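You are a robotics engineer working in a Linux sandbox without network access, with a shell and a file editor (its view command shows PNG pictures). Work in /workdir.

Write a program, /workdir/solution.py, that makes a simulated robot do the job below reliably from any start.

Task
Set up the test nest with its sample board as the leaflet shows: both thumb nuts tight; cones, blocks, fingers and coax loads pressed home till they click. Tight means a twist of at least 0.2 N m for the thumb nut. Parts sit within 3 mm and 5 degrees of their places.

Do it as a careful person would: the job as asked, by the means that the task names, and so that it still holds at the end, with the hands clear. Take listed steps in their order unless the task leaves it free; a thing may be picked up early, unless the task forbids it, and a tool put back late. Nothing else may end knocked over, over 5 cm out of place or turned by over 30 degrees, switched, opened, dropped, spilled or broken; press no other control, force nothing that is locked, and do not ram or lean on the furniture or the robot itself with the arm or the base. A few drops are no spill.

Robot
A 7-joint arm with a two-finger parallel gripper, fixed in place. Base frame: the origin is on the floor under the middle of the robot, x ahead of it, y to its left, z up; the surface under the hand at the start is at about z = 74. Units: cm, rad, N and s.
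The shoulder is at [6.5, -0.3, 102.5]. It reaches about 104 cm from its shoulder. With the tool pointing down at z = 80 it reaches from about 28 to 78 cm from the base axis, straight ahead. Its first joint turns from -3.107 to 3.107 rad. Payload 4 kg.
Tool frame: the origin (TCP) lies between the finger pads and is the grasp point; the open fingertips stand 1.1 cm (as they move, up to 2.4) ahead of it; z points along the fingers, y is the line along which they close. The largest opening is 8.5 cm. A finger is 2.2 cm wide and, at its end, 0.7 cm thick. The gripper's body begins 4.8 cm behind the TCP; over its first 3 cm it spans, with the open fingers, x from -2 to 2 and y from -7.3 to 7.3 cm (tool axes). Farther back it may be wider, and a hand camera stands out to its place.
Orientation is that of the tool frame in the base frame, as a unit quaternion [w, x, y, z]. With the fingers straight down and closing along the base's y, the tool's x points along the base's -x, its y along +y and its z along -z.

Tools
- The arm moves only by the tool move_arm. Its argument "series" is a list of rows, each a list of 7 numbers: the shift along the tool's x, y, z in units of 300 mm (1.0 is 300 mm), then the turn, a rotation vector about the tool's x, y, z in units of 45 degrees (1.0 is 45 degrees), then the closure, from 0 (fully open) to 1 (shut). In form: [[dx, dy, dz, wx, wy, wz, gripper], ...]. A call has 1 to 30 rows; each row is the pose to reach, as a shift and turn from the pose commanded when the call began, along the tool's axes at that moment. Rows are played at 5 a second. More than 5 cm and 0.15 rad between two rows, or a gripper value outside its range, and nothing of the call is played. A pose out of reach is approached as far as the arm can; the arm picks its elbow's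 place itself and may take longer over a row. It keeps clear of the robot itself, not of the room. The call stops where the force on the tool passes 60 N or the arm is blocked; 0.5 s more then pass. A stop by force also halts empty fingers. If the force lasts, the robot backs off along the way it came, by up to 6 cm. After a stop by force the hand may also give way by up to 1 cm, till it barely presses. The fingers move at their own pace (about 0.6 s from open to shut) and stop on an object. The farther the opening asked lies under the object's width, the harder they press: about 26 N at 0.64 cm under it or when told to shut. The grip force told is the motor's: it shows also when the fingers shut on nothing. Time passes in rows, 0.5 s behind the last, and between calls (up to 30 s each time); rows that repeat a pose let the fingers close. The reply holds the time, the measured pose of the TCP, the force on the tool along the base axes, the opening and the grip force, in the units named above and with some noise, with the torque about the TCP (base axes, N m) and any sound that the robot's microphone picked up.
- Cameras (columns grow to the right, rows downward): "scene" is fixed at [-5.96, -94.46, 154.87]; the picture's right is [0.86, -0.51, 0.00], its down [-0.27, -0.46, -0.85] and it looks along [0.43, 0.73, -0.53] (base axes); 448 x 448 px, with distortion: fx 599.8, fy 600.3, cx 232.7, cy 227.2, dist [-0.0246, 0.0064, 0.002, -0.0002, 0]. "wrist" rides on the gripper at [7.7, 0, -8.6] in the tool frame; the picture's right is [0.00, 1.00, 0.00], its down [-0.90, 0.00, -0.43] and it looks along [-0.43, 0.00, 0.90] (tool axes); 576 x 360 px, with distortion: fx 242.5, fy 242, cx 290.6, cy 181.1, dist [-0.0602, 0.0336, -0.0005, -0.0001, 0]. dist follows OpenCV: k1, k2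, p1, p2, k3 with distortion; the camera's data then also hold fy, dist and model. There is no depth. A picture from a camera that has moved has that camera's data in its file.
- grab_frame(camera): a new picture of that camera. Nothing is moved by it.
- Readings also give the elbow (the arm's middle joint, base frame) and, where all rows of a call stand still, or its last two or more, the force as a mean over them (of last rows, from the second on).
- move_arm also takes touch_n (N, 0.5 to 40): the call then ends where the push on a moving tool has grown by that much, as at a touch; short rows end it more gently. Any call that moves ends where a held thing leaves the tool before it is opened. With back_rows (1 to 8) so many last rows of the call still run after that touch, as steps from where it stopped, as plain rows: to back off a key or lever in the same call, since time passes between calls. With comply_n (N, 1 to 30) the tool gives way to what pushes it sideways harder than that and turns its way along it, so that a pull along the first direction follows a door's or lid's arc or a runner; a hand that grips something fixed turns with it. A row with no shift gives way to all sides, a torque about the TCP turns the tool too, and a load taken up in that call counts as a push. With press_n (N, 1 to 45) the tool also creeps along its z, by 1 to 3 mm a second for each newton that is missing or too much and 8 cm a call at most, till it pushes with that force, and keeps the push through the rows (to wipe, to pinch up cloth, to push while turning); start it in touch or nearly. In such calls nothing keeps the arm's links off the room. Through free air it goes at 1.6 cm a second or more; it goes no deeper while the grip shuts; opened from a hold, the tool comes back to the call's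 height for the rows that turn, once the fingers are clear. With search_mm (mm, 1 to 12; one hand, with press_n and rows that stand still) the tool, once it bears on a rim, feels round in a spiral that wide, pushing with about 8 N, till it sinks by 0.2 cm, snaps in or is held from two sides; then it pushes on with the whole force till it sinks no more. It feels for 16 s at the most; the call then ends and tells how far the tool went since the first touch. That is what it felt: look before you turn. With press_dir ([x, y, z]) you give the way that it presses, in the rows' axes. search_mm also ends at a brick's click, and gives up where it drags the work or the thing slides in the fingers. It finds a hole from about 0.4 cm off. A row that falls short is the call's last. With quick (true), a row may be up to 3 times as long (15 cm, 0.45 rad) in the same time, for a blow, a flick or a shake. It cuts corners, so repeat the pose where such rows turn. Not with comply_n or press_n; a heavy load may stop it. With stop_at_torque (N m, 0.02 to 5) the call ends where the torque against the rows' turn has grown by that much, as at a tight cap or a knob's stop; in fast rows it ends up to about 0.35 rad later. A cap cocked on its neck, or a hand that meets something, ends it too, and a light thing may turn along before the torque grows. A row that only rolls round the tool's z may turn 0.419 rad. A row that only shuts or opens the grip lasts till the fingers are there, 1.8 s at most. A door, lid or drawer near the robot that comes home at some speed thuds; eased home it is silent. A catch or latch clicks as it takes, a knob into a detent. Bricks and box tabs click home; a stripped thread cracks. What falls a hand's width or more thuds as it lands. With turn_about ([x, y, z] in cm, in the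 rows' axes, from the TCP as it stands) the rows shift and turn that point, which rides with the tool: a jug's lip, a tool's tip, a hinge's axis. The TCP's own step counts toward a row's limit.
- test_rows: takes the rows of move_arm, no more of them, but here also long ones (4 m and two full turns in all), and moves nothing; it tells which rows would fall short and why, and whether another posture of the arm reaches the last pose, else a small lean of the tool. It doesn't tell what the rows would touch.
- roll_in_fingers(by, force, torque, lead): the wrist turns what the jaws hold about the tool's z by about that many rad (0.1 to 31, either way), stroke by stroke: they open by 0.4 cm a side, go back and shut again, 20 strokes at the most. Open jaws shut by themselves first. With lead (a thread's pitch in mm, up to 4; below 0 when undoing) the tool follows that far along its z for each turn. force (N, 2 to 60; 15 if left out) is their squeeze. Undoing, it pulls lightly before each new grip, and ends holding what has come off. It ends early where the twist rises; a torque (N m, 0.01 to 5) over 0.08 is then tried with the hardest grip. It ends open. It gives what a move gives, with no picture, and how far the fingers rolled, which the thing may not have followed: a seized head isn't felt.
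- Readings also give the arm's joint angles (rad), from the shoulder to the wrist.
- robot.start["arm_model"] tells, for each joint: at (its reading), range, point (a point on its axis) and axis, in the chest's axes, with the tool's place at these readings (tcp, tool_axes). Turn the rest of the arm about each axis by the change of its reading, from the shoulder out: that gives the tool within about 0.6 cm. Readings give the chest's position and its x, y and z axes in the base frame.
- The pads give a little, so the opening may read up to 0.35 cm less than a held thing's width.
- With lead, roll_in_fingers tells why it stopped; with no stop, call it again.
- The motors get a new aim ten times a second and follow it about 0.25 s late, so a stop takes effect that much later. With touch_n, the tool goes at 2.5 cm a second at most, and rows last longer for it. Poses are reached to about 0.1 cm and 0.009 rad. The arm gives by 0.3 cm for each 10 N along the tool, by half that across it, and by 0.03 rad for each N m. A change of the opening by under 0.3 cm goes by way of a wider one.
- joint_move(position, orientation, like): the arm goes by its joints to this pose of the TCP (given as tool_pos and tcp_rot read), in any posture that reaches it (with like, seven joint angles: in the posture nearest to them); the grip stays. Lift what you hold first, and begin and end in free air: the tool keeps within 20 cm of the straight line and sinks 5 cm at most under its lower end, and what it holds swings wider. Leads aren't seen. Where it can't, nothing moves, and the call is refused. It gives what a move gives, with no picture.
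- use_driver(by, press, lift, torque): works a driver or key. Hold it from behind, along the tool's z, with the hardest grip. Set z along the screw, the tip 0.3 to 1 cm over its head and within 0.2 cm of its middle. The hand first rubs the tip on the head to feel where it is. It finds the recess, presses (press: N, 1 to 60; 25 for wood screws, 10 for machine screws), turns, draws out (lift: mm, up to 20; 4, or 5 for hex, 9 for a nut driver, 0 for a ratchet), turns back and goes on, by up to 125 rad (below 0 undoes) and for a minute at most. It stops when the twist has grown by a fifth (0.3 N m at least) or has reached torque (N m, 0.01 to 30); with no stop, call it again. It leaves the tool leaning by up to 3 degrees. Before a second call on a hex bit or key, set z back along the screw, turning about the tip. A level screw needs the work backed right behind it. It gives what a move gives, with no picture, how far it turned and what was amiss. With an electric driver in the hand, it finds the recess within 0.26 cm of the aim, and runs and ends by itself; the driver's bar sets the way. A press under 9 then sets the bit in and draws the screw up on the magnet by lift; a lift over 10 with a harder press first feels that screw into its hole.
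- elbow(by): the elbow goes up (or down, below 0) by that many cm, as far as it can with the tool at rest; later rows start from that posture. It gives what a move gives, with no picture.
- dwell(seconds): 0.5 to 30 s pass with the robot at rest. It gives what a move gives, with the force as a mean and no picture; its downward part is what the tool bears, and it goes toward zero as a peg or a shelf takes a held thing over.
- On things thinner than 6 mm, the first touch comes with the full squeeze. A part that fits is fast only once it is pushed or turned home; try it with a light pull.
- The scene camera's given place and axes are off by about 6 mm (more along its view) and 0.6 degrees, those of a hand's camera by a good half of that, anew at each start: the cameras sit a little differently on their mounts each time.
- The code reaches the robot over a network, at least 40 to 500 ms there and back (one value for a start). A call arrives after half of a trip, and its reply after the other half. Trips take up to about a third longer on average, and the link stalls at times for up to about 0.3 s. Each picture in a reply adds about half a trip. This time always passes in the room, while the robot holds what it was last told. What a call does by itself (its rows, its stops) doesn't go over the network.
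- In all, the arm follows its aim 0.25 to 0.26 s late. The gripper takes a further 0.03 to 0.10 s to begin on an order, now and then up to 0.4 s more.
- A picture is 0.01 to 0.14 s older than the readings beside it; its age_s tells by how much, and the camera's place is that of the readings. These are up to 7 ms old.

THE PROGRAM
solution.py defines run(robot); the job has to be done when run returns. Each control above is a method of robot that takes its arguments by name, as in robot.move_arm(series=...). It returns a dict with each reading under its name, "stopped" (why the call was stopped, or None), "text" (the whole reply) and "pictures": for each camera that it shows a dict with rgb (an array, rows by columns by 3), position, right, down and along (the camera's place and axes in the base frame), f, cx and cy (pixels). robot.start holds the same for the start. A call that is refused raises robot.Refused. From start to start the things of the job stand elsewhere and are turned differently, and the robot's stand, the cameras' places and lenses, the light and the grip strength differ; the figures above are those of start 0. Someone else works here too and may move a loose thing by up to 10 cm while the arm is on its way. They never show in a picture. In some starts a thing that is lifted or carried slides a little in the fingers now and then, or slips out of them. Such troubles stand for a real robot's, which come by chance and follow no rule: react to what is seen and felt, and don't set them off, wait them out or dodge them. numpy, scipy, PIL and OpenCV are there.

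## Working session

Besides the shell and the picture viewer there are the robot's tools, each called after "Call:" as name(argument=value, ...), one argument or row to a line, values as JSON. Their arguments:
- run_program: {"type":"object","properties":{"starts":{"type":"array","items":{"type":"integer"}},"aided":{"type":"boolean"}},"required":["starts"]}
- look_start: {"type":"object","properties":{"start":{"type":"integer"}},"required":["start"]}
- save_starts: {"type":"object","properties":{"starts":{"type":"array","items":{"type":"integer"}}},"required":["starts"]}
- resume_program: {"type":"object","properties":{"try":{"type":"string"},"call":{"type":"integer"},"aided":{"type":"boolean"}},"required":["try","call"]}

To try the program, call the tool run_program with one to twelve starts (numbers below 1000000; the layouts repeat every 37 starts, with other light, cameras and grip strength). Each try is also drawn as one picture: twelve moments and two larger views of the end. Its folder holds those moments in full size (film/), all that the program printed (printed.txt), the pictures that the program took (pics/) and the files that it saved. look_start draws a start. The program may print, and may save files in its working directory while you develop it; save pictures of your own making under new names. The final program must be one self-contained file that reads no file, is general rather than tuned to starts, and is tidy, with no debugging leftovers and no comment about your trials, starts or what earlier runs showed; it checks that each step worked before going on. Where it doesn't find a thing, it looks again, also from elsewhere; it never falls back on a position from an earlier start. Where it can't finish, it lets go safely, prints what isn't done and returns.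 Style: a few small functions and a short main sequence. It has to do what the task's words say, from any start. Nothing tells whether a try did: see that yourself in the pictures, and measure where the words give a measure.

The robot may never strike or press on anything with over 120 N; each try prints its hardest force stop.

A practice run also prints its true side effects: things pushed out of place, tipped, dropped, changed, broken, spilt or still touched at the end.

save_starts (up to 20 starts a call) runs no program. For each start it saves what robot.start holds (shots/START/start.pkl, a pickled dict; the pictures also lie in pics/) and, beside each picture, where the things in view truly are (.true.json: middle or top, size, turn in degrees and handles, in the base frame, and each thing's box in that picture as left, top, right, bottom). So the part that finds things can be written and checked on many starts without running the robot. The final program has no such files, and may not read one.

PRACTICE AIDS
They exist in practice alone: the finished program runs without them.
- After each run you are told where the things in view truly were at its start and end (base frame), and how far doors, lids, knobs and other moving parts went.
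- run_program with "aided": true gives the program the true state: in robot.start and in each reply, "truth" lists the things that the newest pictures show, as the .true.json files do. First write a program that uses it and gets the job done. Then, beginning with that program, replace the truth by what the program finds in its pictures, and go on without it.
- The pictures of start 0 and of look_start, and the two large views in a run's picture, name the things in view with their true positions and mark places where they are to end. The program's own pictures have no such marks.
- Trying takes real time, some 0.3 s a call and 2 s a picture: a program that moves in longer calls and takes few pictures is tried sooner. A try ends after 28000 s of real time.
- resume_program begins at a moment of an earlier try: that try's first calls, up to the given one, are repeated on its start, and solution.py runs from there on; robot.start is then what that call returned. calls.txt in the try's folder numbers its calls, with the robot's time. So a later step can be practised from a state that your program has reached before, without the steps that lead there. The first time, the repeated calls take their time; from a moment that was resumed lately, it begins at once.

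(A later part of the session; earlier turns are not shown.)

```bash
cd /workdir; cat src/50_finding.py src/60_arm.py; cat dev/debug.py
```

```text
# ---------------------------------------------------------------- finding things

@dataclass(eq=False)
class Kind:
    """A sort of thing. It looks the same after a turn by its period about its z (0: after any turn).

    A patch is a paint, its weight, the weight against it on the rim round the patch, and the patch's shape.
    A rest is a pose in which the thing is laid out, and the level over the bench that bears it.
    """
    name: str
    count: int
    shape: Shape
    patches: list
    rests: list
    period: float = 0.0

    @property
    def small(self):
        return self.shape.radius < 3


@dataclass(eq=False)
class Thing:
    kind: Kind
    pose: np.ndarray
    score: float = 0.0
    askew: bool = False
    done: bool = False

    @property
    def shape(self):
        return self.kind.shape

    @property
    def at(self):
        return carry(self.pose, self.shape.middle)

    @property
    def skin(self):
        return carry(self.pose, self.shape.skin)

    def distance(self, points):
        return self.shape.distance(carry(inv(self.pose), points))


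def slab(*boxes):
    return Shape(boxes)


def resting(shape, attitude):
    return lifted(attitude, -carry(attitude, shape.skin)[:, 2].min())


UPRIGHT, SIDEWAYS, ON_SIDE, UPSIDE_DOWN = np.eye(4), turn(HALF / 2 * Z), turn(HALF / 2 * Y), turn(HALF * X)
ON_END = ON_SIDE @ SIDEWAYS
ON_BENCH, ON_RAILS, IN_HOLDER = (UPRIGHT, 0), (UPRIGHT, 1.6), (UPRIGHT, 3.4)
KINDS = {kind.name: kind for kind in [
    Kind('leaflet', 1, LEAFLET, [('white', 1, 0, slab(box(21, 0, 0.3, 0.9))),
                                 ('bench', 1, 0, slab(box(21, 0.7, -0.5, -0.5, y=-1.3))),
                                 ('bench', 1, 0, slab(*[box(0.6, 0, 0, 1.5, x) for x in (-23, 23)]))],
         [(LEAFLET_LEAN, 0)], FULL),
    Kind('base', 1, BASE, [('olive', 1, 0.8, slab(box(13, 6.5, DECK, DECK)))], [ON_BENCH], FULL),
    Kind('plate', 1, PLATE, [('amber', 1, 0.8, PLATE)], [ON_RAILS, ON_BENCH], HALF),
    Kind('holder', 1, HOLDER, [('grey', 1, 0.8, slab(box(10.8, 4.5, 2, 2)))], [ON_BENCH], HALF),
    Kind('board', 1, BOARD, [('resist', 1, 0.8, slab(BOARD.boxes[0])), ('white', 0.6, 0.8, slab(*BOARD.boxes[1:3]))],
         [ON_BENCH, ON_RAILS], FULL),
    Kind('tray', 1, TRAY, [('grey', 1, 0.8, slab(box(7.5, 9.5, 0.3, 0.3)))], [ON_BENCH], HALF),
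    *[Kind(paint + ' block', 1, BLOCK, [(paint, 1, 0.8, BLOCK)], [ON_BENCH], HALF) for paint in POCKETS],
    Kind('cone', 4, CONE, [('white', 1, 0.8, CONE)], [IN_HOLDER]),
    Kind('sleeve', 2, SLEEVE, [('black', 1, 0.8, SLEEVE)], [ON_BENCH]),
    Kind('nut', 2, NUT, [('brass', 1, 0.8, NUT)], [ON_BENCH]),
    Kind('finger', 4, FINGER, [('amber', 1, 0.8, FINGER)], [(resting(FINGER, ON_SIDE), 0), IN_HOLDER]),
    Kind('load', 2, LOAD, [('blue', 1, 0.8, Shape(rods=[rod(0.25, 2.05, 2.33), rod(0.55, 2.05, 2.33)]))], [ON_BENCH])]}
RESTING, ASKEW = np.array([1, 1, 0, 0, 0, 0.2]), np.array([1, 1, 1, 0.2, 0.2, 0.2])
IN_FINGERS = np.array([0.3, 0.05, 0.3, 0.01, 0.1, 0.01])
SEEN, SEEN_WELL, SEEN_CLEARLY = 0.4, 0.55, 0.65
WIDE_REACHES = (12, 9, 6, 4, 2.5, 1.5)
LOOK_ALIKES = {'yellow': [PLATE], 'amber': [PLATE], 'brass': [PLATE], 'black': [TRAY]}


class Chart:
    """A top view of the bench within an outline, put together from several pictures."""

    def __init__(self, views, outline, cell):
        self.views, self.outline, self.cell, self.shares = views, outline, cell, {}
        lo, hi = outline.min(0) - 4, outline.max(0) + 4
        self.cells = np.stack(np.meshgrid(*map(np.arange, lo, hi, (cell, cell)), BENCH), -1)[:, :, 0]
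        corners = ((outline - lo) / cell).round().astype(np.int32)
        inside = cv2.fillConvexPoly(np.zeros(self.cells.shape[:2], np.uint8), corners, 1)
        self.inside = cv2.dilate(inside, np.ones((7, 7)))

    def share(self, paint, height):
        """The share of the pictures that show a paint at a height over the bench."""
        height = round(height * 1.5) / 1.5
        if (paint, height) not in self.shares:
            painted, seen = np.zeros((2, *self.inside.shape), np.float32)
            for view in self.views:
                away = (self.cells[..., :2] - view.eye[:2]) / (view.eye[2] - BENCH)
                window = np.ix_(np.abs(away[:, 0, 1]) < 1.5, np.abs(away[0, :, 0]) < 1.5)
                weight = (1 + (away[window] ** 2).sum(2)) ** -2
                points = self.cells[window].reshape(-1, 3) + height * Z
                bits = view.at(view.paints * view.clear, points).reshape(weight.shape)
                painted[window] += weight * has_paint(bits, paint)
                seen[window] += weight * has_paint(bits, 'any')
            self.shares[paint, height] = painted / np.maximum(seen, 0.02)
        return self.shares[paint, height]

    def response(self, kind, rest):
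        """How well the paints at each cell suit a thing that rests there in a given way."""
        total = 0
        for paint, weight, against, shape in kind.patches:
            points = carry(rest, shape.skin)
            half = int(np.abs(points[:, :2]).max() / self.cell) + 5
            patch = np.zeros((2 * half + 1,) * 2, np.float32)
            patch[tuple((points[:, 1::-1] / self.cell).round().astype(int).T + half)] = 1
            patch = cv2.morphologyEx(patch, cv2.MORPH_CLOSE, np.ones((3, 3)))
            rim = cv2.dilate(patch, np.ones((5, 5))) - patch
            kernel = patch / patch.sum() - against * rim / rim.sum()
            total = total + weight * cv2.filter2D(self.share(paint, points[:, 2].mean()), -1, kernel)
        return self.inside * total / sum(patch[1] for patch in kind.patches)

    def guesses(self, kind, rest):
        """Poses that a thing resting in a given way may have, each with its merit."""
        span = kind.period if abs(rest[2, 2]) > 0.5 else FULL
        rest = shift(*-carry(rest, kind.patches[0][3].middle)[:2], 0) @ rest
        best, best_yaw = np.zeros((2, *self.inside.shape), np.float32)
        for yaw in np.linspace(0, span, max(1, int(span * (3 + 0.5 * kind.shape.radius))), endpoint=False):
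            response = self.response(kind, turn(yaw * Z) @ rest)
            best_yaw[response > best] = yaw
            best = np.maximum(best, response)
        peaks = (best == cv2.dilate(best, np.ones((7, 7)))) & (best > 0.15)
        return [(best[cell], shift(self.cells[cell]) @ turn(best_yaw[cell] * Z) @ rest)
                for cell in zip(*np.nonzero(peaks))]


def bench_outline(views):
    """The four corners of the bench."""
    chart = Chart(views, SHOULDER[:2] + 100 * np.array([[-1, -1], [1, -1], [1, 1], [-1, 1]]), 1.0)
    green = cv2.morphologyEx((chart.share('bench', 0) > 0.6).astype(np.uint8), cv2.MORPH_OPEN, np.ones((4, 4)))
    return cv2.boxPoints(cv2.minAreaRect(chart.cells[green > 0][:, :2].astype(np.float32)))


def within(outline, point):
    """How far a point lies within an outline; below 0 outside it."""
    return cv2.pointPolygonTest(outline, tuple(map(float, point[:2])), True)


def screens_near(point, things, reach=12):
    return [(thing.shape, thing.pose) for thing in things if norm(thing.at - point) < thing.shape.radius + reach]


def tilted_poses(shape, T):
    """The pose, and the pose with each side in turn propped up."""
    points = carry(T, shape.skin)
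    long = np.linalg.svd(points[:, :2] - points[:, :2].mean(0), full_matrices=False)[2][0]
    yield T
    for angle, rise in itertools.product(heading(long) + np.arange(4) * HALF / 2, (1.9, 3.8)):
        way = np.array([np.cos(angle), np.sin(angle), 0])
        tilt = turn(np.arcsin(min(rise / max(np.ptp(points @ way), 4), 0.85)) * np.cross(way, Z), points.mean(0))
        yield lifted(tilt @ T, max(0, BENCH - carry(tilt, points)[:, 2].min()))


def refit(kind, starts, views, slack, screens):
    """The best fit from some poses; where that is poor, edges are sought farther off."""
    best = max((Thing(kind, *fit(kind.shape, start, views, slack, screens)) for start in starts), key=merit)
    if best.score < SEEN_WELL:
        best = max(best, Thing(kind, *fit(kind.shape, best.pose, views, slack, screens, WIDE_REACHES)), key=merit)
    return best


def painted(thing, views, screens):
    """The share of a thing that shows with its paint, in the two pictures that show most of that."""
    paint, _, _, patch = thing.kind.patches[0]
    points = core(patch, thing.pose)
    shares = [np.mean(has_paint(view.at(view.paints, points), paint) & view.shows(points, screens)) for view in views]
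    return np.mean(sorted(shares)[-2:])


def pins_showing(T, views):
    """Above 0 where close pictures show a block's pins as its pose has them, below 0 where they show a bare face."""
    total = 0
    for view in views:
        pins = BLOCK_PINS[view.shows(carry(T, BLOCK_PINS), [(BLOCK, T)])]
        if len(pins) > 3 and norm(view.eye - T[:3, 3]) < 31:
            pixels = np.array([view.project(carry(T, pins + y * Y)) for y in (-0.3, 0, 0.3)])
            left, pin, right = view.sample(view.tones, pixels)
            total += min(np.median(norm(pin - (left + right) / 2)) - 7.5, 20)
    return total


def by_its_pins(T, views):
    """A block's pose, turned over if its pins show it to lie the other way up."""
    return max(T, T @ turn(HALF * Y, BLOCK.middle), key=lambda pose: pins_showing(pose, views))


def settle(kind, T, views, others, askew=False):
    """Fits a thing near a guessed pose, level or askew; its score counts its edges and its paint."""
    at = carry(T, kind.patches[0][3].middle)
    screens = screens_near(at, others)
    views = sorted(views, key=lambda view: norm(view.eye - at) + 99 * (not view.shows(at[None])[0]))[:5]
    turns = 1 if not kind.period and abs(T[2, 2]) > 0.5 else 8 if kind.shape.radius < 2.1 else 2
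    thing = refit(kind, [turn(FULL * k / turns * Z, at) @ T for k in range(turns)], views, RESTING, screens)
    if askew:
        thing = replace(refit(kind, tilted_poses(kind.shape, thing.pose), views, ASKEW, screens), askew=True)
        gaps = [thing.skin[:, 2].min() - BENCH] + [other.distance(thing.skin).min() for other in others]
        thing.score *= gaps[0] > -0.3 and -0.45 < min(gaps) < 0.6
    if kind.shape is BLOCK:
        thing.pose = by_its_pins(thing.pose, views)
    thing.score *= min(1, painted(thing, views, screens) / (0.5 if kind.small else 0.3))
    return thing


def merit(thing):
    return thing.score - 0.06 * thing.askew + 0.015 * thing.pose[2, 2]


def core(shape, T):
    """Points within a shape at a pose; the pin of one that stands is left out, as it may be sunk in a hole."""
    skin = shape.skin[shape.skin[:, 2] >= 0] if is_upright(T) else shape.skin
    return carry(T, 0.75 * skin[::2] + 0.25 * (skin.min(0) + skin.max(0)) / 2)


def taken(kind, T, others):
    """Whether a pose lies within a thing that is known already."""
    points = core(kind.shape, T)
    return any(np.mean(other.distance(points) < 0.1) > 0.45 for other in others
               if norm(other.at - points[0]) < other.shape.radius + 2 * kind.shape.radius)


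def floors(things):
    """The things whose level top could bear a part, each with the height of that top over the bench."""
    return [(thing, round(thing.pose[2, 3] + thing.shape.boxes[0, 2, 1] - BENCH, 1)) for thing in things
            if thing.shape in (BASE, HOLDER, TRAY, BOARD, PLATE) and not thing.askew]


def borne(point, level, things):
    """Whether there is a floor at a level under a point, or close beside it."""
    return level == 0 or any((np.abs(carry(inv(thing.pose), point)[:2]) < thing.shape.boxes[0, :2, 1] + 1).all()
                             for thing, height in floors(things) if height == level)


def attitudes(kind):
    """The ways in which a thing that has fallen may lie."""
    ways = [ON_SIDE, UPSIDE_DOWN] if kind.small else []
    ways = {BLOCK: [ON_SIDE, ON_END, UPSIDE_DOWN], SLEEVE: [ON_SIDE]}.get(kind.shape, ways)
    return [resting(kind.shape, way) for way in (UPRIGHT, *ways)]


def guesses_for(kind, chart, others, fallen=False, askew=False):
    """Poses that a thing may have, the likeliest first: as laid out, fallen on a floor, or askew at any height."""
    levels = np.arange(0.3, 11, 4 / 3) if askew else {0, *(height for _, height in floors(others))}
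    rests = [(rest, level, level < 2) for rest, level in kind.rests]
    rests += [(rest, level, askew) for rest in attitudes(kind) for level in levels if fallen]
    guesses = [(worth, T) for rest, level, anywhere in rests for worth, T in chart.guesses(kind, lifted(rest, level))
               if within(chart.outline, at := carry(T, kind.shape.middle)) > -3
               and (anywhere or borne(at, level, others))]
    return [T for _, T in sorted(guesses, key=lambda guess: -guess[0])[:300] if not taken(kind, T, others)]


def fits_for(kind, count, guesses, views, others, askew, spare):
    """Fits a thing at the likeliest places among some guesses, till so many are plain to see."""
    fits = []
    for _ in range(count + spare):
        sure = [thing for thing in fits if thing.score > SEEN_CLEARLY]
        guesses = [T for T in guesses if not taken(kind, T, sure)]
        if len(sure) == count or not guesses:
            break
        places = np.array([carry(T, kind.shape.middle)[:2] for T in guesses])
        near = norm(places - places[0]) < 1.5
        rivals, guesses = (list(itertools.compress(guesses, which)) for which in (near, ~near))
        fits.append(max((settle(kind, T, views, others + sure, askew) for T in rivals[:6]), key=merit))
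    return fits


def unexplained(view, kind, others):
    """A view without the known things that could be taken for a kind; what lies on the plate still shows."""
    view = view.without([other.skin for other in others if other.kind.small or other.shape is LEAFLET], 3)
    for other in others:
        if other.shape in LOOK_ALIKES.get(kind.patches[0][0], ()):
            if other.shape is PLATE:
                face = view.clear > view.without([other.skin]).clear
                plain = cv2.morphologyEx(view.tones, cv2.MORPH_GRADIENT, np.ones((5, 5))).max(2) < 22
                view.paints = np.where(face & plain, 1, view.paints)
            edges = carry(other.pose, visible_edges(view, other.shape, other.pose)[0])
            view = view.without(edges[:, None] + [-0.05 * Z, 0.05 * Z], 4)
    return view


def likeliest(kind, count, views, outline):
    """The best fit, if any, from the first few guesses for a large thing that stands on the bench."""
    guesses = guesses_for(kind, Chart(views, outline, 0.6), [])[:count]
    return sorted((settle(kind, T, views, []) for T in guesses), key=merit)[-1:]


def search(kind, count, views, outline, others, fallen=False):
    """Looks within an outline for so many more things of a kind; gives all that may be one, the likeliest first."""
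    views = [unexplained(view, kind, others) for view in views]
    chart = Chart(views, outline, 0.4 if kind.shape.radius < 9 else 0.6)
    fits, found = [], []
    for askew in (False, True) if fallen or kind.shape in (BOARD, FINGER) else (False,):
        if sum(thing.score > SEEN_CLEARLY for thing in fits) < count:
            guesses = guesses_for(kind, chart, others, fallen, askew)
            spare = 3 if askew else 14 if fallen and kind.small else 6
            fits += fits_for(kind, count, guesses, views, others, askew, spare)
    for thing in sorted(fits, key=merit, reverse=True):
        if thing.score > SEEN and not taken(kind, thing.pose, others + found):
            found.append(thing)
    return found


# ---------------------------------------------------------------- the arm

GIVE = 0.03  # cm for each N along the tool


class Mishap(Exception):
    """A step did not go as planned."""


class Hopeless(Exception):
    """A step cannot be done."""


def steps_between(A, B, step=4.5):
    distance, angle = apart(A, B)
    count = int(max(1, np.ceil(distance / step), np.ceil(angle / 0.14)))
    return [between(A, B, k / count) for k in range(1, count + 1)]


class Arm:
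    """Moves the tool by poses in the base frame, and keeps the latest readings.

    It counts the clicks of parts that snap home, and the pops of those that come loose again.
    """

    def __init__(self, robot):
        self.robot, self.closure, self.clicks, self.pops = robot, 0.0, 0, 0
        self.note(robot.start)
        self.aim = self.pose
        self.mount = self.told_mount = inv(self.pose) @ camera_pose(robot.start['pictures']['wrist'])

    def note(self, reply):
        w, *xyz = reply['tcp_rot']
        self.pose = shift(reply['tool_pos'])
        self.pose[:3, :3] = Rotation.from_quat([*xyz, w]).as_matrix()
        self.opening, self.force = reply['grip_width'], np.array(reply['wrist_force'])
        self.joints, self.text = np.array(reply['joint angles']), reply['text']
        self.stopped = reply['stopped'] or ('out of reach' if 'out of reach' in self.text else None)
        heard = self.text.partition('heard:')[2].partition('\n')[0]
        self.clicks, self.pops = self.clicks + heard.count('snap'), self.pops + heard.count('pop')
        trace(self)

    def play(self, poses, **options):
        """Runs through the poses; tells whether it got to the last."""
        for first in range(0, len(poses), 30):
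            part = poses[first:first + 30]
            moves = [inv(self.aim) @ T for T in part]
            rows = [[*map(float, np.r_[D[:3, 3] / 30, rotvec(D) / (np.pi / 4)]), self.closure] for D in moves]
            self.note(self.robot.move_arm(series=rows, **options))
            self.aim = self.pose if self.stopped else part[-1]
            if self.stopped:
                return False
        return True

    def line(self, T, step=4.5, **options):
        return self.play(steps_between(self.aim, T, step), **options)

    def swing(self, T, like):
        """Goes to a pose by the joints, in the posture nearest to the given one, or else straight."""
        x, y, z, w = Rotation.from_matrix(T[:3, :3]).as_quat()
        try:
            self.note(self.robot.joint_move(position=T[:3, 3].tolist(), orientation=[w, x, y, z], like=like.tolist()))
        except self.robot.Refused:
            log('  note refused', self.joints, like)
            return self.line(T)
        self.aim = self.pose if self.stopped else T
        return not self.stopped

    def home_in(self, T):
        """Goes to a nearby pose in free air, free of the drift that relative moves leave."""
        return self.swing(T, self.joints)

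    def press(self, force, seconds, slide=(0, 0, 0), **options):
        """Creeps straight down, or up, till the tool pushes with a force; it may slide sideways meanwhile."""
        poses = [shift(share * np.array(slide)) @ self.aim for share in np.linspace(0, 1, round(5 * seconds))]
        if self.play(poses, press_n=force, press_dir=(-self.aim[2, :3]).tolist(), **options):
            self.aim = lifted(self.aim, self.pose[2, 3] - self.aim[2, 3] - GIVE * max(self.force[2], 0))

    def bear(self, force, way):
        """Creeps down, by about a given way at the most, till the tool meets something."""
        lowest = self.pose[2, 3] - way
        while True:
            before = self.pose[2, 3]
            self.press(force, np.clip(0.6 + before - lowest, 1.2, 4))
            if self.stopped or self.force[2] > 0.6 * force or not lowest < self.pose[2, 3] < before - 0.1:
                return

    def lift(self, by):
        """Raises the tool unless something holds it down; tells whether it rose."""
        return self.line(lifted(self.aim, by), 0.5, touch_n=12)

    def retreat(self, by):
        """Draws the tool back along itself, as far as it can go."""
        self.line(backed(self.aim, by), 1.0)
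        self.aim = self.pose

    def grip(self, opening):
        self.closure = float(np.clip(1 - opening / FULL_OPENING, 0, 1))
        self.play([self.aim] * 2)

    def look(self):
        """A picture from the hand camera, whose axes are told more finely than the tool's."""
        picture = self.robot.grab_frame(camera='wrist')['pictures']['wrist']
        tool = camera_pose(picture) @ inv(self.told_mount)
        tool[:3, 3] = self.pose[:3, 3]
        fingers = [carry(tool, box_corners(part[None] + (-0.12, 0.12))) for part in hand_boxes(self.opening)[:8]]
        return View(picture, tool, self.mount).without(fingers)


import pickle, time, os
np.set_printoptions(precision=2, suppress=True, linewidth=250)
_LOG, _N = [], [0, 0]
def log(*a):
    line = ' '.join(str('%.2f' % x if isinstance(x, (float, np.floating)) else x) for x in a)
    _LOG.append(line); open('log.txt', 'a').write(line + '\n')
def keep(name, views, things):
    _N[0] += 1; log('  [%03d_%s]' % (_N[0], name))
    pickle.dump(dict(views=[{k: v for k, v in view.__dict__.items() if k not in ('tones', 'paints')} for view in views],
                     things=[(t.kind.name, t.pose, t.score, t.askew, t.done) for t in things]), open('%03d_%s.pkl' % (_N[0], name), 'wb'))
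def sounds(arm):
    return [line[:110] for line in arm.text.split('\n') if not line.startswith(('time', 'tool_pos', 'tcp_rot', 'wrist_f', 'moment', 'grip', 'joint', 'elbow', 'chest', 'mean f'))]
def clock(arm): return 't=' + arm.text.split('\n')[0].split()[-1]
def trace(arm):
    open('trace.txt', 'a').write(' | '.join(l for l in arm.text.split('\n') if not l.startswith(('chest', 'elbow', 'joints allow'))) + '\n')
def summary(work, todo):
    bad = [l[:70] for l in _LOG if l.startswith(('MISHAP', '  File', 'Hopeless'))]
    print('left', len(todo), todo[0].kind.name if todo else '', 'cpu', round(time.process_time()), 'seeks', sum('seek ' in l for l in _LOG), len(bad), bad[:3], _LOG[-1][-150:] if todo else '')
def state(work, label):
    arm = work.arm
    log('  ' + label, arm.pose[:3, 3] - (work.plan.target @ work.plan.grasp)[:3, 3], arm.force, arm.opening, sounds(arm))
_TRUTH = []
def truth(kind):
    word = kind.name.split()[-1]
    return 'TRUE', [(t['centre'], t.get('tilt')) for t in _TRUTH if word in t['name']]
_init = Arm.__init__
def _init2(self, robot):
    grab = robot.grab_frame
    class R:
        def __getattr__(s, n): return getattr(robot, n)
        def grab_frame(s, **k):
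            r = grab(**k); new = r.get('truth') or []
            new = new['things'] if isinstance(new, dict) else new
            names = {t['name'] for t in new}
            _TRUTH[:] = new + [t for t in _TRUTH if t['name'] not in names]
            return r
    _init(self, R())
Arm.__init__ = _init2
```

```bash
cd /workdir; cut -c1-220 runs/029_start146/log.txt | head -230
```

```text
survey 19 [ 7.64  0.08 -8.73] (0.57, 'holder') [] 10.75
  [001_survey]
cone direct 0.57 0.00 pitch 0.00 t=71.0 14.18
  see cone 1 0.77 [0.01 0.01 0.  ] 0.00
  [002_see]
  see cone 1 0.76 [-0.04 -0.06  0.  ] 0.00
  [003_see]
  gripped 1.43 1.40 [ 0.    0.01 -0.  ] [ 0.4 -0.3  0.1]
  hold 0.61 1.20 [-0.04  0.02 -0.03] [ 0.12 -0.19  0.  ] 1.43
  [004_hold]
  see base 1 0.67 [0.04 0.01 0.  ] 0.11
  [005_see]
  bear [-0.03  0.03  0.54] [0.6 2.  4.4] 1.43 []
  press 20 [-0.    0.02 -0.04] [-5.3  2.7 20.3] 1.43 ['heard: snap']
cone direct 0.60 0.00 pitch 0.00 t=109.9 16.69
  see cone 1 0.77 [ 0.02 -0.04  0.  ] 0.00
  [006_see]
  see cone 1 0.77 [ 0.01 -0.03 -0.  ] 0.00
  [007_see]
  gripped 1.40 1.40 [0.   0.02 0.  ] [-3.2 -0.2 -0.1]
  hold 0.68 0.72 [-0.01  0.02  0.04] [ 0.02 -0.23 -0.  ] 1.40
  [008_hold]
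  see base 1 0.67 [-0.04 -0.03 -0.  ] 0.25
  [009_see]
  bear [-0.06  0.05  0.53] [-0.6  0.5  4.1] 1.37 []
  press 20 [-0.05  0.01 -0.07] [-3.4  0.2 19.2] 1.37 ['heard: snap']
cone direct 0.59 0.00 pitch 0.00 t=141.5 18.51
  see cone 1 0.81 [-0.03 -0.01  0.  ] 0.00
  [010_see]
  see cone 1 0.75 [ 0.02 -0.02  0.  ] 0.00
  [011_see]
  gripped 1.40 1.40 [0.   0.04 0.  ] [-0.8  0.6 -0.6]
  hold 0.56 0.79 [-0.04  0.01  0.05] [ 0.05  1.09 -0.  ] 1.40
  [012_hold]
  see base 1 0.69 [ 0.03  0.01 -0.  ] 0.10
  [013_see]
  bear [-0.04  0.05  0.55] [-2.3  0.2  4.8] 1.40 []
  press 20 [-0.04  0.02 -0.03] [-5.9  0.2 20.8] 1.40 ['heard: snap']
cone direct 0.57 0.00 pitch 0.00 t=170.9 19.56
  see cone 1 0.76 [-0.   -0.04  0.  ] 0.00
  [014_see]
  see cone 1 0.72 [-0.01 -0.02 -0.  ] 0.00
  [015_see]
  gripped 1.42 1.40 [0.   0.02 0.  ] [0.2 0.2 0.2]
  hold 0.70 0.49 [ 0.05  0.02 -0.06] [-0.03 -0.08 -0.  ] 1.42
  [016_hold]
  see base 1 0.64 [-0.03 -0.01 -0.  ] 0.02
  [017_see]
  bear [0.05 0.03 0.56] [-1.7  1.   4.8] 1.42 []
  press 20 [ 0.04  0.06 -0.02] [-4.   1.1 18.5] 1.42 ['heard: snap']
yellow block direct 1.14 0.00 pitch 0.00 t=199.7 19.84
  see yellow block 1 0.87 [-0.08  0.    0.  ] 0.15
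  [018_see]
  see yellow block 1 0.81 [-0.   -0.02  0.  ] 0.73
  [019_see]
  gripped 2.83 2.80 [-0.    0.01 -0.  ] [-0.5 -0.7  0.1]
  hold 0.91 0.91 [ 0.    0.01 -0.01] [ 0.   -1.77 -0.03] 2.83
  [020_hold]
  see base 1 0.63 [ 0.01  0.01 -0.  ] 0.08
  [021_see]
  bear [-0.1  -0.01 -0.03] [-2.7 -0.9  4.8] 2.83 ['heard: snap']
  press 20 [-0.1  -0.01 -0.03] [-7.   0.2 20.1] 2.83 []
red block direct 1.12 0.00 pitch 0.00 t=226.8 20.25
  see red block 1 0.83 [ 0.01 -0.04  0.  ] 0.69
  [022_see]
  see red block 1 0.82 [ 0.02 -0.03 -0.  ] 0.04
  [023_see]
  gripped 2.83 2.80 [0.   0.02 0.  ] [-0.4  0.2  1.2]
  hold 0.85 1.45 [-0.07 -0.    0.01] [-0.05 -1.32  0.08] 2.83
  [024_hold]
  see base 1 0.64 [0.02 0.01 0.  ] 0.01
  [025_see]
  bear [-0.03  0.03  0.02] [ 0.1 -0.4  5. ] 2.83 ['heard: snap']
  press 20 [-0.03  0.03  0.01] [-4.5  0.6 20.7] 2.83 []
blue block direct 1.14 0.00 pitch 0.00 t=252.2 20.61
  see blue block 1 0.82 [ 0.07 -0.03  0.  ] 1.13
  [026_see]
  see blue block 1 0.80 [-0.07 -0.    0.  ] 0.45
  [027_see]
  gripped 2.81 2.80 [ 0.   -0.01  0.  ] [-0.3  0.3  1. ]
  hold 0.89 0.98 [-0.11  0.    0.14] [-0.05 -1.99  0.07] 2.81
  [028_hold]
  see base 1 0.66 [ 0.07 -0.01 -0.  ] 0.03
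  [029_see]
  bear [-0.07  0.04  0.42] [-2.3  1.4  5.8] 2.81 ['heard: snap']
  press 20 [-0.07  0.04  0.42] [-5.1  1.5 20.5] 2.81 []
green block direct 1.17 0.00 pitch 0.00 t=279.9 20.97
  see green block 1 0.74 [0.03 0.02 0.  ] 0.12
  [030_see]
  see green block 1 0.69 [-0.   -0.01  0.  ] 0.08
  [031_see]
  gripped 2.79 2.80 [ 0.    0.03 -0.  ] [ 0.2 -0.2 -0.2]
  hold 0.86 1.28 [-0.16 -0.    0.18] [-0.04 -2.05  0.05] 2.79
  [032_hold]
  see base 1 0.61 [-0.11 -0.02 -0.  ] 0.05
  [033_see]
  bear [-0.01  0.02  0.02] [-1.2  1.1  5.6] 2.79 []
  press 20 [-0.02  0.01  0.02] [-4.3 -0.4 19.8] 2.79 []
board direct 1.31 0.00 pitch 0.00 t=316.8 21.45
  see board 3 0.71 [0.06 0.03 0.03] 0.43
  [034_see]
  see board 1 0.55 [-0.06 -0.02  0.  ] 0.16
  [035_see]
  gripped 3.17 3.20 [0.   0.03 0.  ] [-0.2  0.   0.6]
  hold 0.62 2.36 [-0.02  0.04 -0.01] [-0.34  1.19 -0.03] 3.17
  [036_hold]
  see base 1 0.58 [0.04 0.07 0.  ] 0.04
  [037_see]
  bear [-0.01  0.01  0.02] [-1.8  0.3  4.3] 3.17 []
sleeve direct 0.59 0.00 pitch 0.00 t=361.9 22.90
  see sleeve 1 0.84 [-0.05 -0.05 -0.  ] 0.01
  [038_see]
  see sleeve 1 0.83 [-0.04 -0.    0.  ] 0.00
  [039_see]
  gripped 2.21 2.18 [0. 0. 0.] [-0.2 -0.5  0. ]
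  hold 0.69 1.90 [-0.13  0.05  0.18] [-0.01  1.4   0.  ] 2.21
  [040_hold]
  see base 1 0.76 [-0.11  0.   -0.  ] 0.15
  [041_see]
  bear [ 0.   -0.01  0.03] [-0.7 -0.5  5.8] 2.21 []
  see sleeve 1 0.49 [-0.05 -0.06 -0.  ] 0.00
  [042_see]
sleeve direct 0.60 0.00 pitch 0.00 t=393.9 23.68
  see sleeve 1 0.86 [-0.07  0.   -0.  ] 0.00
  [043_see]
  see sleeve 1 0.82 [-0.02 -0.04 -0.  ] 0.00
  [044_see]
  gripped 2.07 2.18 [ 0.   -0.03  0.  ] [ 0.5  1.  -0.6]
  hold 0.63 1.30 [-0.14  0.    0.25] [-0.19  1.51  0.  ] 2.07
  [045_hold]
  see base 1 0.77 [ 0.08 -0.07 -0.  ] 0.10
  [046_see]
  bear [-0.03  0.02  0.  ] [-1.   0.8  5.2] 2.07 []
  see sleeve 1 0.71 [-0. -0. -0.] 0.00
  [047_see]
plate direct 0.63 0.00 pitch 0.00 t=429.9 24.11
  see plate 1 0.93 [-0.04  0.04  0.  ] 0.14
  [048_see]
  see plate 1 0.71 [-0.02  0.05  0.  ] 0.02
  [049_see]
  gripped 5.02 5.02 [ 0. -0.  0.] [-0.2  0.9  0.9]
MISHAP the arm was stopped on its way (stopped in row 3: the held thing left the tool; the commanded pose is now the measured one) t=446.3 [ 49.6  -30.65  89.14] 0.00
  [050_mishap]
  seek plate 3 [(np.float64(0.9364553759865585), array([ 63.9 , -30.05,  75.87]), np.float64(0.9835585147320687), True)] 28.32 ('TRUE', [])
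  [051_seek]
  seek plate 6 [(np.float64(0.8914185670765489), array([ 63.91, -30.04,  75.84]), np.float64(0.985111716572445), True)] 33.66 ('TRUE', [])
  [052_seek]
plate direct 0.54 0.00 pitch 0.00 t=496.2 33.70
  see plate 3 0.83 [0.01 0.01 0.01] 0.87
  [053_see]
  see plate 1 0.79 [-0.02 -0.05  0.  ] 0.02
  [054_see]
  gripped 5.03 5.02 [-0.    0.01  0.  ] [-0.7 -0.3  0.8]
  hold 0.75 3.66 [0.01 0.03 0.01] [-0.19  0.3   0.15] 5.03
  [055_hold]
  see base 1 0.66 [-0.09  0.02  0.  ] 0.06
  [056_see]
  bear [0.03 0.04 0.06] [-1.6 -0.2  4.5] 5.03 []
nut direct 0.73 0.00 pitch 0.00 t=535.9 34.96
  see nut 1 0.87 [-0.06  0.04 -0.  ] 0.01
  [057_see]
  see nut 1 0.72 [ 0.01  0.01 -0.  ] 0.00
  [058_see]
  gripped 2.57 2.76 [ 0.    0.03 -0.  ] [0.1 0.  0.6]
  hold 0.70 1.25 [-0.09  0.02  0.1 ] [ 0.05  1.25 -0.  ] 2.57
  [059_hold]
  see base 1 0.77 [ 0.06  0.02 -0.  ] 0.15
  [060_see]
  bear [0.06 0.05 0.71] [-0.5  0.2  5.6] 2.57 []
  roll [ 0.03 -0.    0.5 ] [0.2 0.3 0.8] 3.87 ['fingers rolled: 16.057', 'strokes: 6']
  roll [-0.01  0.07  0.41] [0.3 0.3 0. ] 3.87 ['fingers rolled: 15.708', 'strokes: 6']
  roll [0.06 0.08 0.35] [0.2 0.4 0.1] 3.87 ['fingers rolled: 5.847', 'strokes: 4', 'stopped: the twist at the wrist rose to the torque asked for']
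  top [ 0.02  0.01 -0.01] [-0.8  0.5  5.7] True
nut direct 0.74 0.00 pitch 0.00 t=745.2 35.86
  see nut 1 0.86 [-0.03 -0.    0.  ] 0.01
  [061_see]
  see nut 1 0.74 [-0.01  0.03 -0.  ] 0.01
  [062_see]
  gripped 2.68 2.76 [-0.   -0.04 -0.  ] [0.2 0.7 0.4]
  hold 0.80 0.77 [-0.09  0.02  0.11] [ 0.07 -0.46  0.  ] 2.68
  [063_hold]
  see base 1 0.90 [ 0.04 -0.02  0.  ] 0.08
  [064_see]
  bear [0.01 0.04 0.75] [-1.1  0.9  6.5] 2.63 []
  roll [0.03 0.04 0.59] [-0.9  0.3 -0.8] 3.97 ['fingers rolled: 16.755', 'strokes: 6']
  roll [-0.01 -0.01  0.28] [ 0.1 -0.6  0.2] 3.88 ['fingers rolled: 15.708', 'strokes: 6']
  roll [-0.01 -0.02  0.15] [ 0.6 -0.9  0.1] 3.88 ['fingers rolled: 5.411', 'strokes: 4', 'stopped: the twist at the wrist rose to the torque asked for']
  top [ 0.03  0.04 -0.02] [-0.4  0.2  5.7] True
finger staging 0.50 0.00 up -0.00 0.00 t=963.9 37.01
  see finger 1 0.76 [-0.05 -0.04 -0.  ] 0.67
  [065_see]
  see finger 1 0.66 [-0.09  0.03 -0.  ] 0.09
  [066_see]
  gripped 1.36 1.38 [-0.    0.02  0.  ] [-0.3 -1.1 -0.5]
  hold 0.78 1.15 [-0.    0.04 -0.06] [-0.    0.53  0.12] 1.36
  [067_hold]
  put [ 0.03  0.07 -0.02] [-0.7  0.   4.4]
finger direct 3.45 0.68 pitch 45.00 t=990.9 37.43
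  see finger 1 0.71 [-0.3 -0.2 -0. ] 0.05
  [068_see]
  see finger 1 0.68 [ 0.03 -0.07 -0.  ] 0.04
  [069_see]
  gripped 1.34 1.38 [ 0.   -0.02  0.  ] [0.  0.6 0.5]
  see plate 1 0.94 [-0.04 -0.    0.  ] 0.06
  [070_see]
  hold 0.70 1.25 [-0.1   0.05  0.18] [-0.07  1.99  0.09] 1.34
  [071_hold]
  bear [0.02 0.07 0.49] [-1.3  0.   5.8] 1.34 []
  press 20 [-1.89  0.13  1.76] [-2.6  0.7 19.8] 0.02 []
  press 32 [-1.86  0.12  1.75] [-5.3  1.9 31.3] 0.02 []
  press 44 [-1.84  0.13  1.74] [-5.9  1.2 43. ] 0.02 []
  top [-0.    0.03  0.01] [-0.2  0.7  1.7] False
MISHAP the finger did not go home t=1041.8 [41.25 -3.34 89.96] 0.02
  [072_mishap]
finger direct 1.69 0.00 pitch 0.00 t=1043.3 38.30
  see finger 3 0.64 [-0.02 -0.02 -0.18] 1.95
  [073_see]
  see finger 1 0.45 [-0.06  0.03  0.  ] 0.43
  [074_see]
  gripped 1.33 1.38 [ 0.   -0.05  0.  ] [ 0.3 -0.5  0.4]
  hold 0.66 2.77 [-0.1  -0.02 -0.03] [ 0.18 -2.32  0.01] 1.33
  [075_hold]
  see plate 1 0.89 [-0. -0.  0.] 0.12
  [076_see]
  bear [-0.05  0.07 -0.2 ] [-1.2 -0.9  5.2] 1.33 []
  press 20 [ 0.03  0.04 -0.32] [-4.1 -0.1 19.4] 1.33 []
  press 20 [0.1  0.01 0.97] [-2.5  0.  18.7] 0.00 []
  press 32 [0.12 0.   0.93] [-5.5  0.6 32.5] 0.00 []
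  press 44 [ 0.14 -0.01  0.92] [-8.7  0.8 43.6] 0.00 []
  top [-0.05  0.09  0.02] [-2.1  0.1  2.7] False
```

```bash
cd /workdir; grep -n "heard" runs/029_start146/trace.txt | cut -c1-330 | head -40; ls runs/029_start146 | grep -v pkl; cat runs/029_start146/printed.txt | cut -c1-600
```

```text
39:time: 105.5 | tool_pos: [52.46, -1.39, 80.82] | tcp_rot: [0.0, 0.994, 0.107, 0.001] | wrist_force: [-5.3, 2.7, 20.3] | mean force: [-3.81, 1.77, 15.9] | moment: [0.05, 0.15, -0.01] | grip_width: 1.43 | gripper_force: 25.0 | joint angles: [-0.075, 0.668, -0.065, 1.765, 0.063, 0.71, 0.192] | heard: snap
56:time: 137.0 | tool_pos: [41.01, -7.27, 80.81] | tcp_rot: [0.001, 0.934, 0.358, 0.0] | wrist_force: [-3.4, 0.2, 19.2] | mean force: [-2.71, 0.53, 15.7] | moment: [0.07, 0.13, 0.0] | grip_width: 1.37 | gripper_force: 25.0 | joint angles: [-0.209, 0.508, -0.003, 2.126, 0.007, 0.508, 0.932] | heard: snap
71:time: 166.5 | tool_pos: [50.63, 2.17, 80.81] | tcp_rot: [0.003, 0.932, 0.362, 0.001] | wrist_force: [-5.9, 0.2, 20.8] | mean force: [-4.59, -0.32, 16.25] | moment: [-0.01, 0.15, -0.02] | grip_width: 1.4 | gripper_force: 25.3 | joint angles: [0.002, 0.641, -0.07, 1.829, 0.073, 0.672, 0.627] | heard: snap
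86:time: 194.1 | tool_pos: [39.32, -3.64, 80.84] | tcp_rot: [0.002, 0.994, 0.106, -0.001] | wrist_force: [-4.0, 1.1, 18.5] | mean force: [-3.92, 1.13, 15.47] | moment: [0.05, 0.15, 0.0] | grip_width: 1.42 | gripper_force: 24.1 | joint angles: [-0.073, 0.478, 0.049, 2.196, -0.044, 0.469, 0.365] | heard: snap
100:time: 219.7 | tool_pos: [49.09, -0.86, 80.62] | tcp_rot: [-0.001, 0.973, 0.233, 0.002] | wrist_force: [-2.7, -0.9, 4.8] | mean force: [-1.21, 0.04, 2.37] | moment: [0.08, 0.05, 0.01] | grip_width: 2.83 | gripper_force: 24.7 | joint angles: [-0.052, 0.618, -0.04, 1.887, 0.031, 0.635, 0.466] | heard: snap
115:time: 245.6 | tool_pos: [46.96, -1.95, 80.6] | tcp_rot: [0.0, 0.972, 0.234, -0.002] | wrist_force: [0.1, -0.4, 5.0] | mean force: [-0.44, -0.09, 2.94] | moment: [0.09, 0.15, 0.0] | grip_width: 2.83 | gripper_force: 25.1 | joint angles: [-0.108, 0.593, -0.082, 1.95, 0.082, 0.607, 0.445] | heard: snap
132:time: 273.3 | tool_pos: [44.76, -3.09, 81.03] | tcp_rot: [0.0, 0.972, 0.234, -0.002] | wrist_force: [-2.3, 1.4, 5.8] | mean force: [-1.63, 0.73, 3.41] | moment: [0.0, 0.06, 0.02] | grip_width: 2.81 | gripper_force: 25.1 | joint angles: [-0.124, 0.552, -0.058, 2.018, 0.056, 0.578, 0.499] | heard: snap
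151:time: 308.4 | tool_pos: [42.49, -4.27, 80.65] | tcp_rot: [0.0, 0.972, 0.235, 0.0] | wrist_force: [-0.6, -0.2, 2.3] | mean force: [-0.73, 0.36, 2.52] | moment: [0.0, 0.04, 0.04] | grip_width: 2.79 | gripper_force: 25.0 | joint angles: [-0.12, 0.525, 0.0, 2.096, 0.002, 0.518, 0.593] | heard: snap
calls.txt
film
film.png
log.txt
pics
printed.txt
solution.py
trace.txt
Stopped, since the finger could not be fitted. Not fitted: finger, finger, finger, finger, load, load
left 6 finger cpu 67 seeks 4 18 ['MISHAP the arm was stopped on its way (stopped in row 3: the held thin', 'MISHAP the finger did not go home t=1041.8 [41.25 -3.34 89.96] 0.02', 'MISHAP the finger did not go home t=1104.3 [41.3  -3.4  89.96] 0.00'] "solution.py", line 1709, in fill
    raise Hopeless(f'the {seat.kind.name} could not be fitted')
<run_path>.Hopeless: the finger could not be fitted
```

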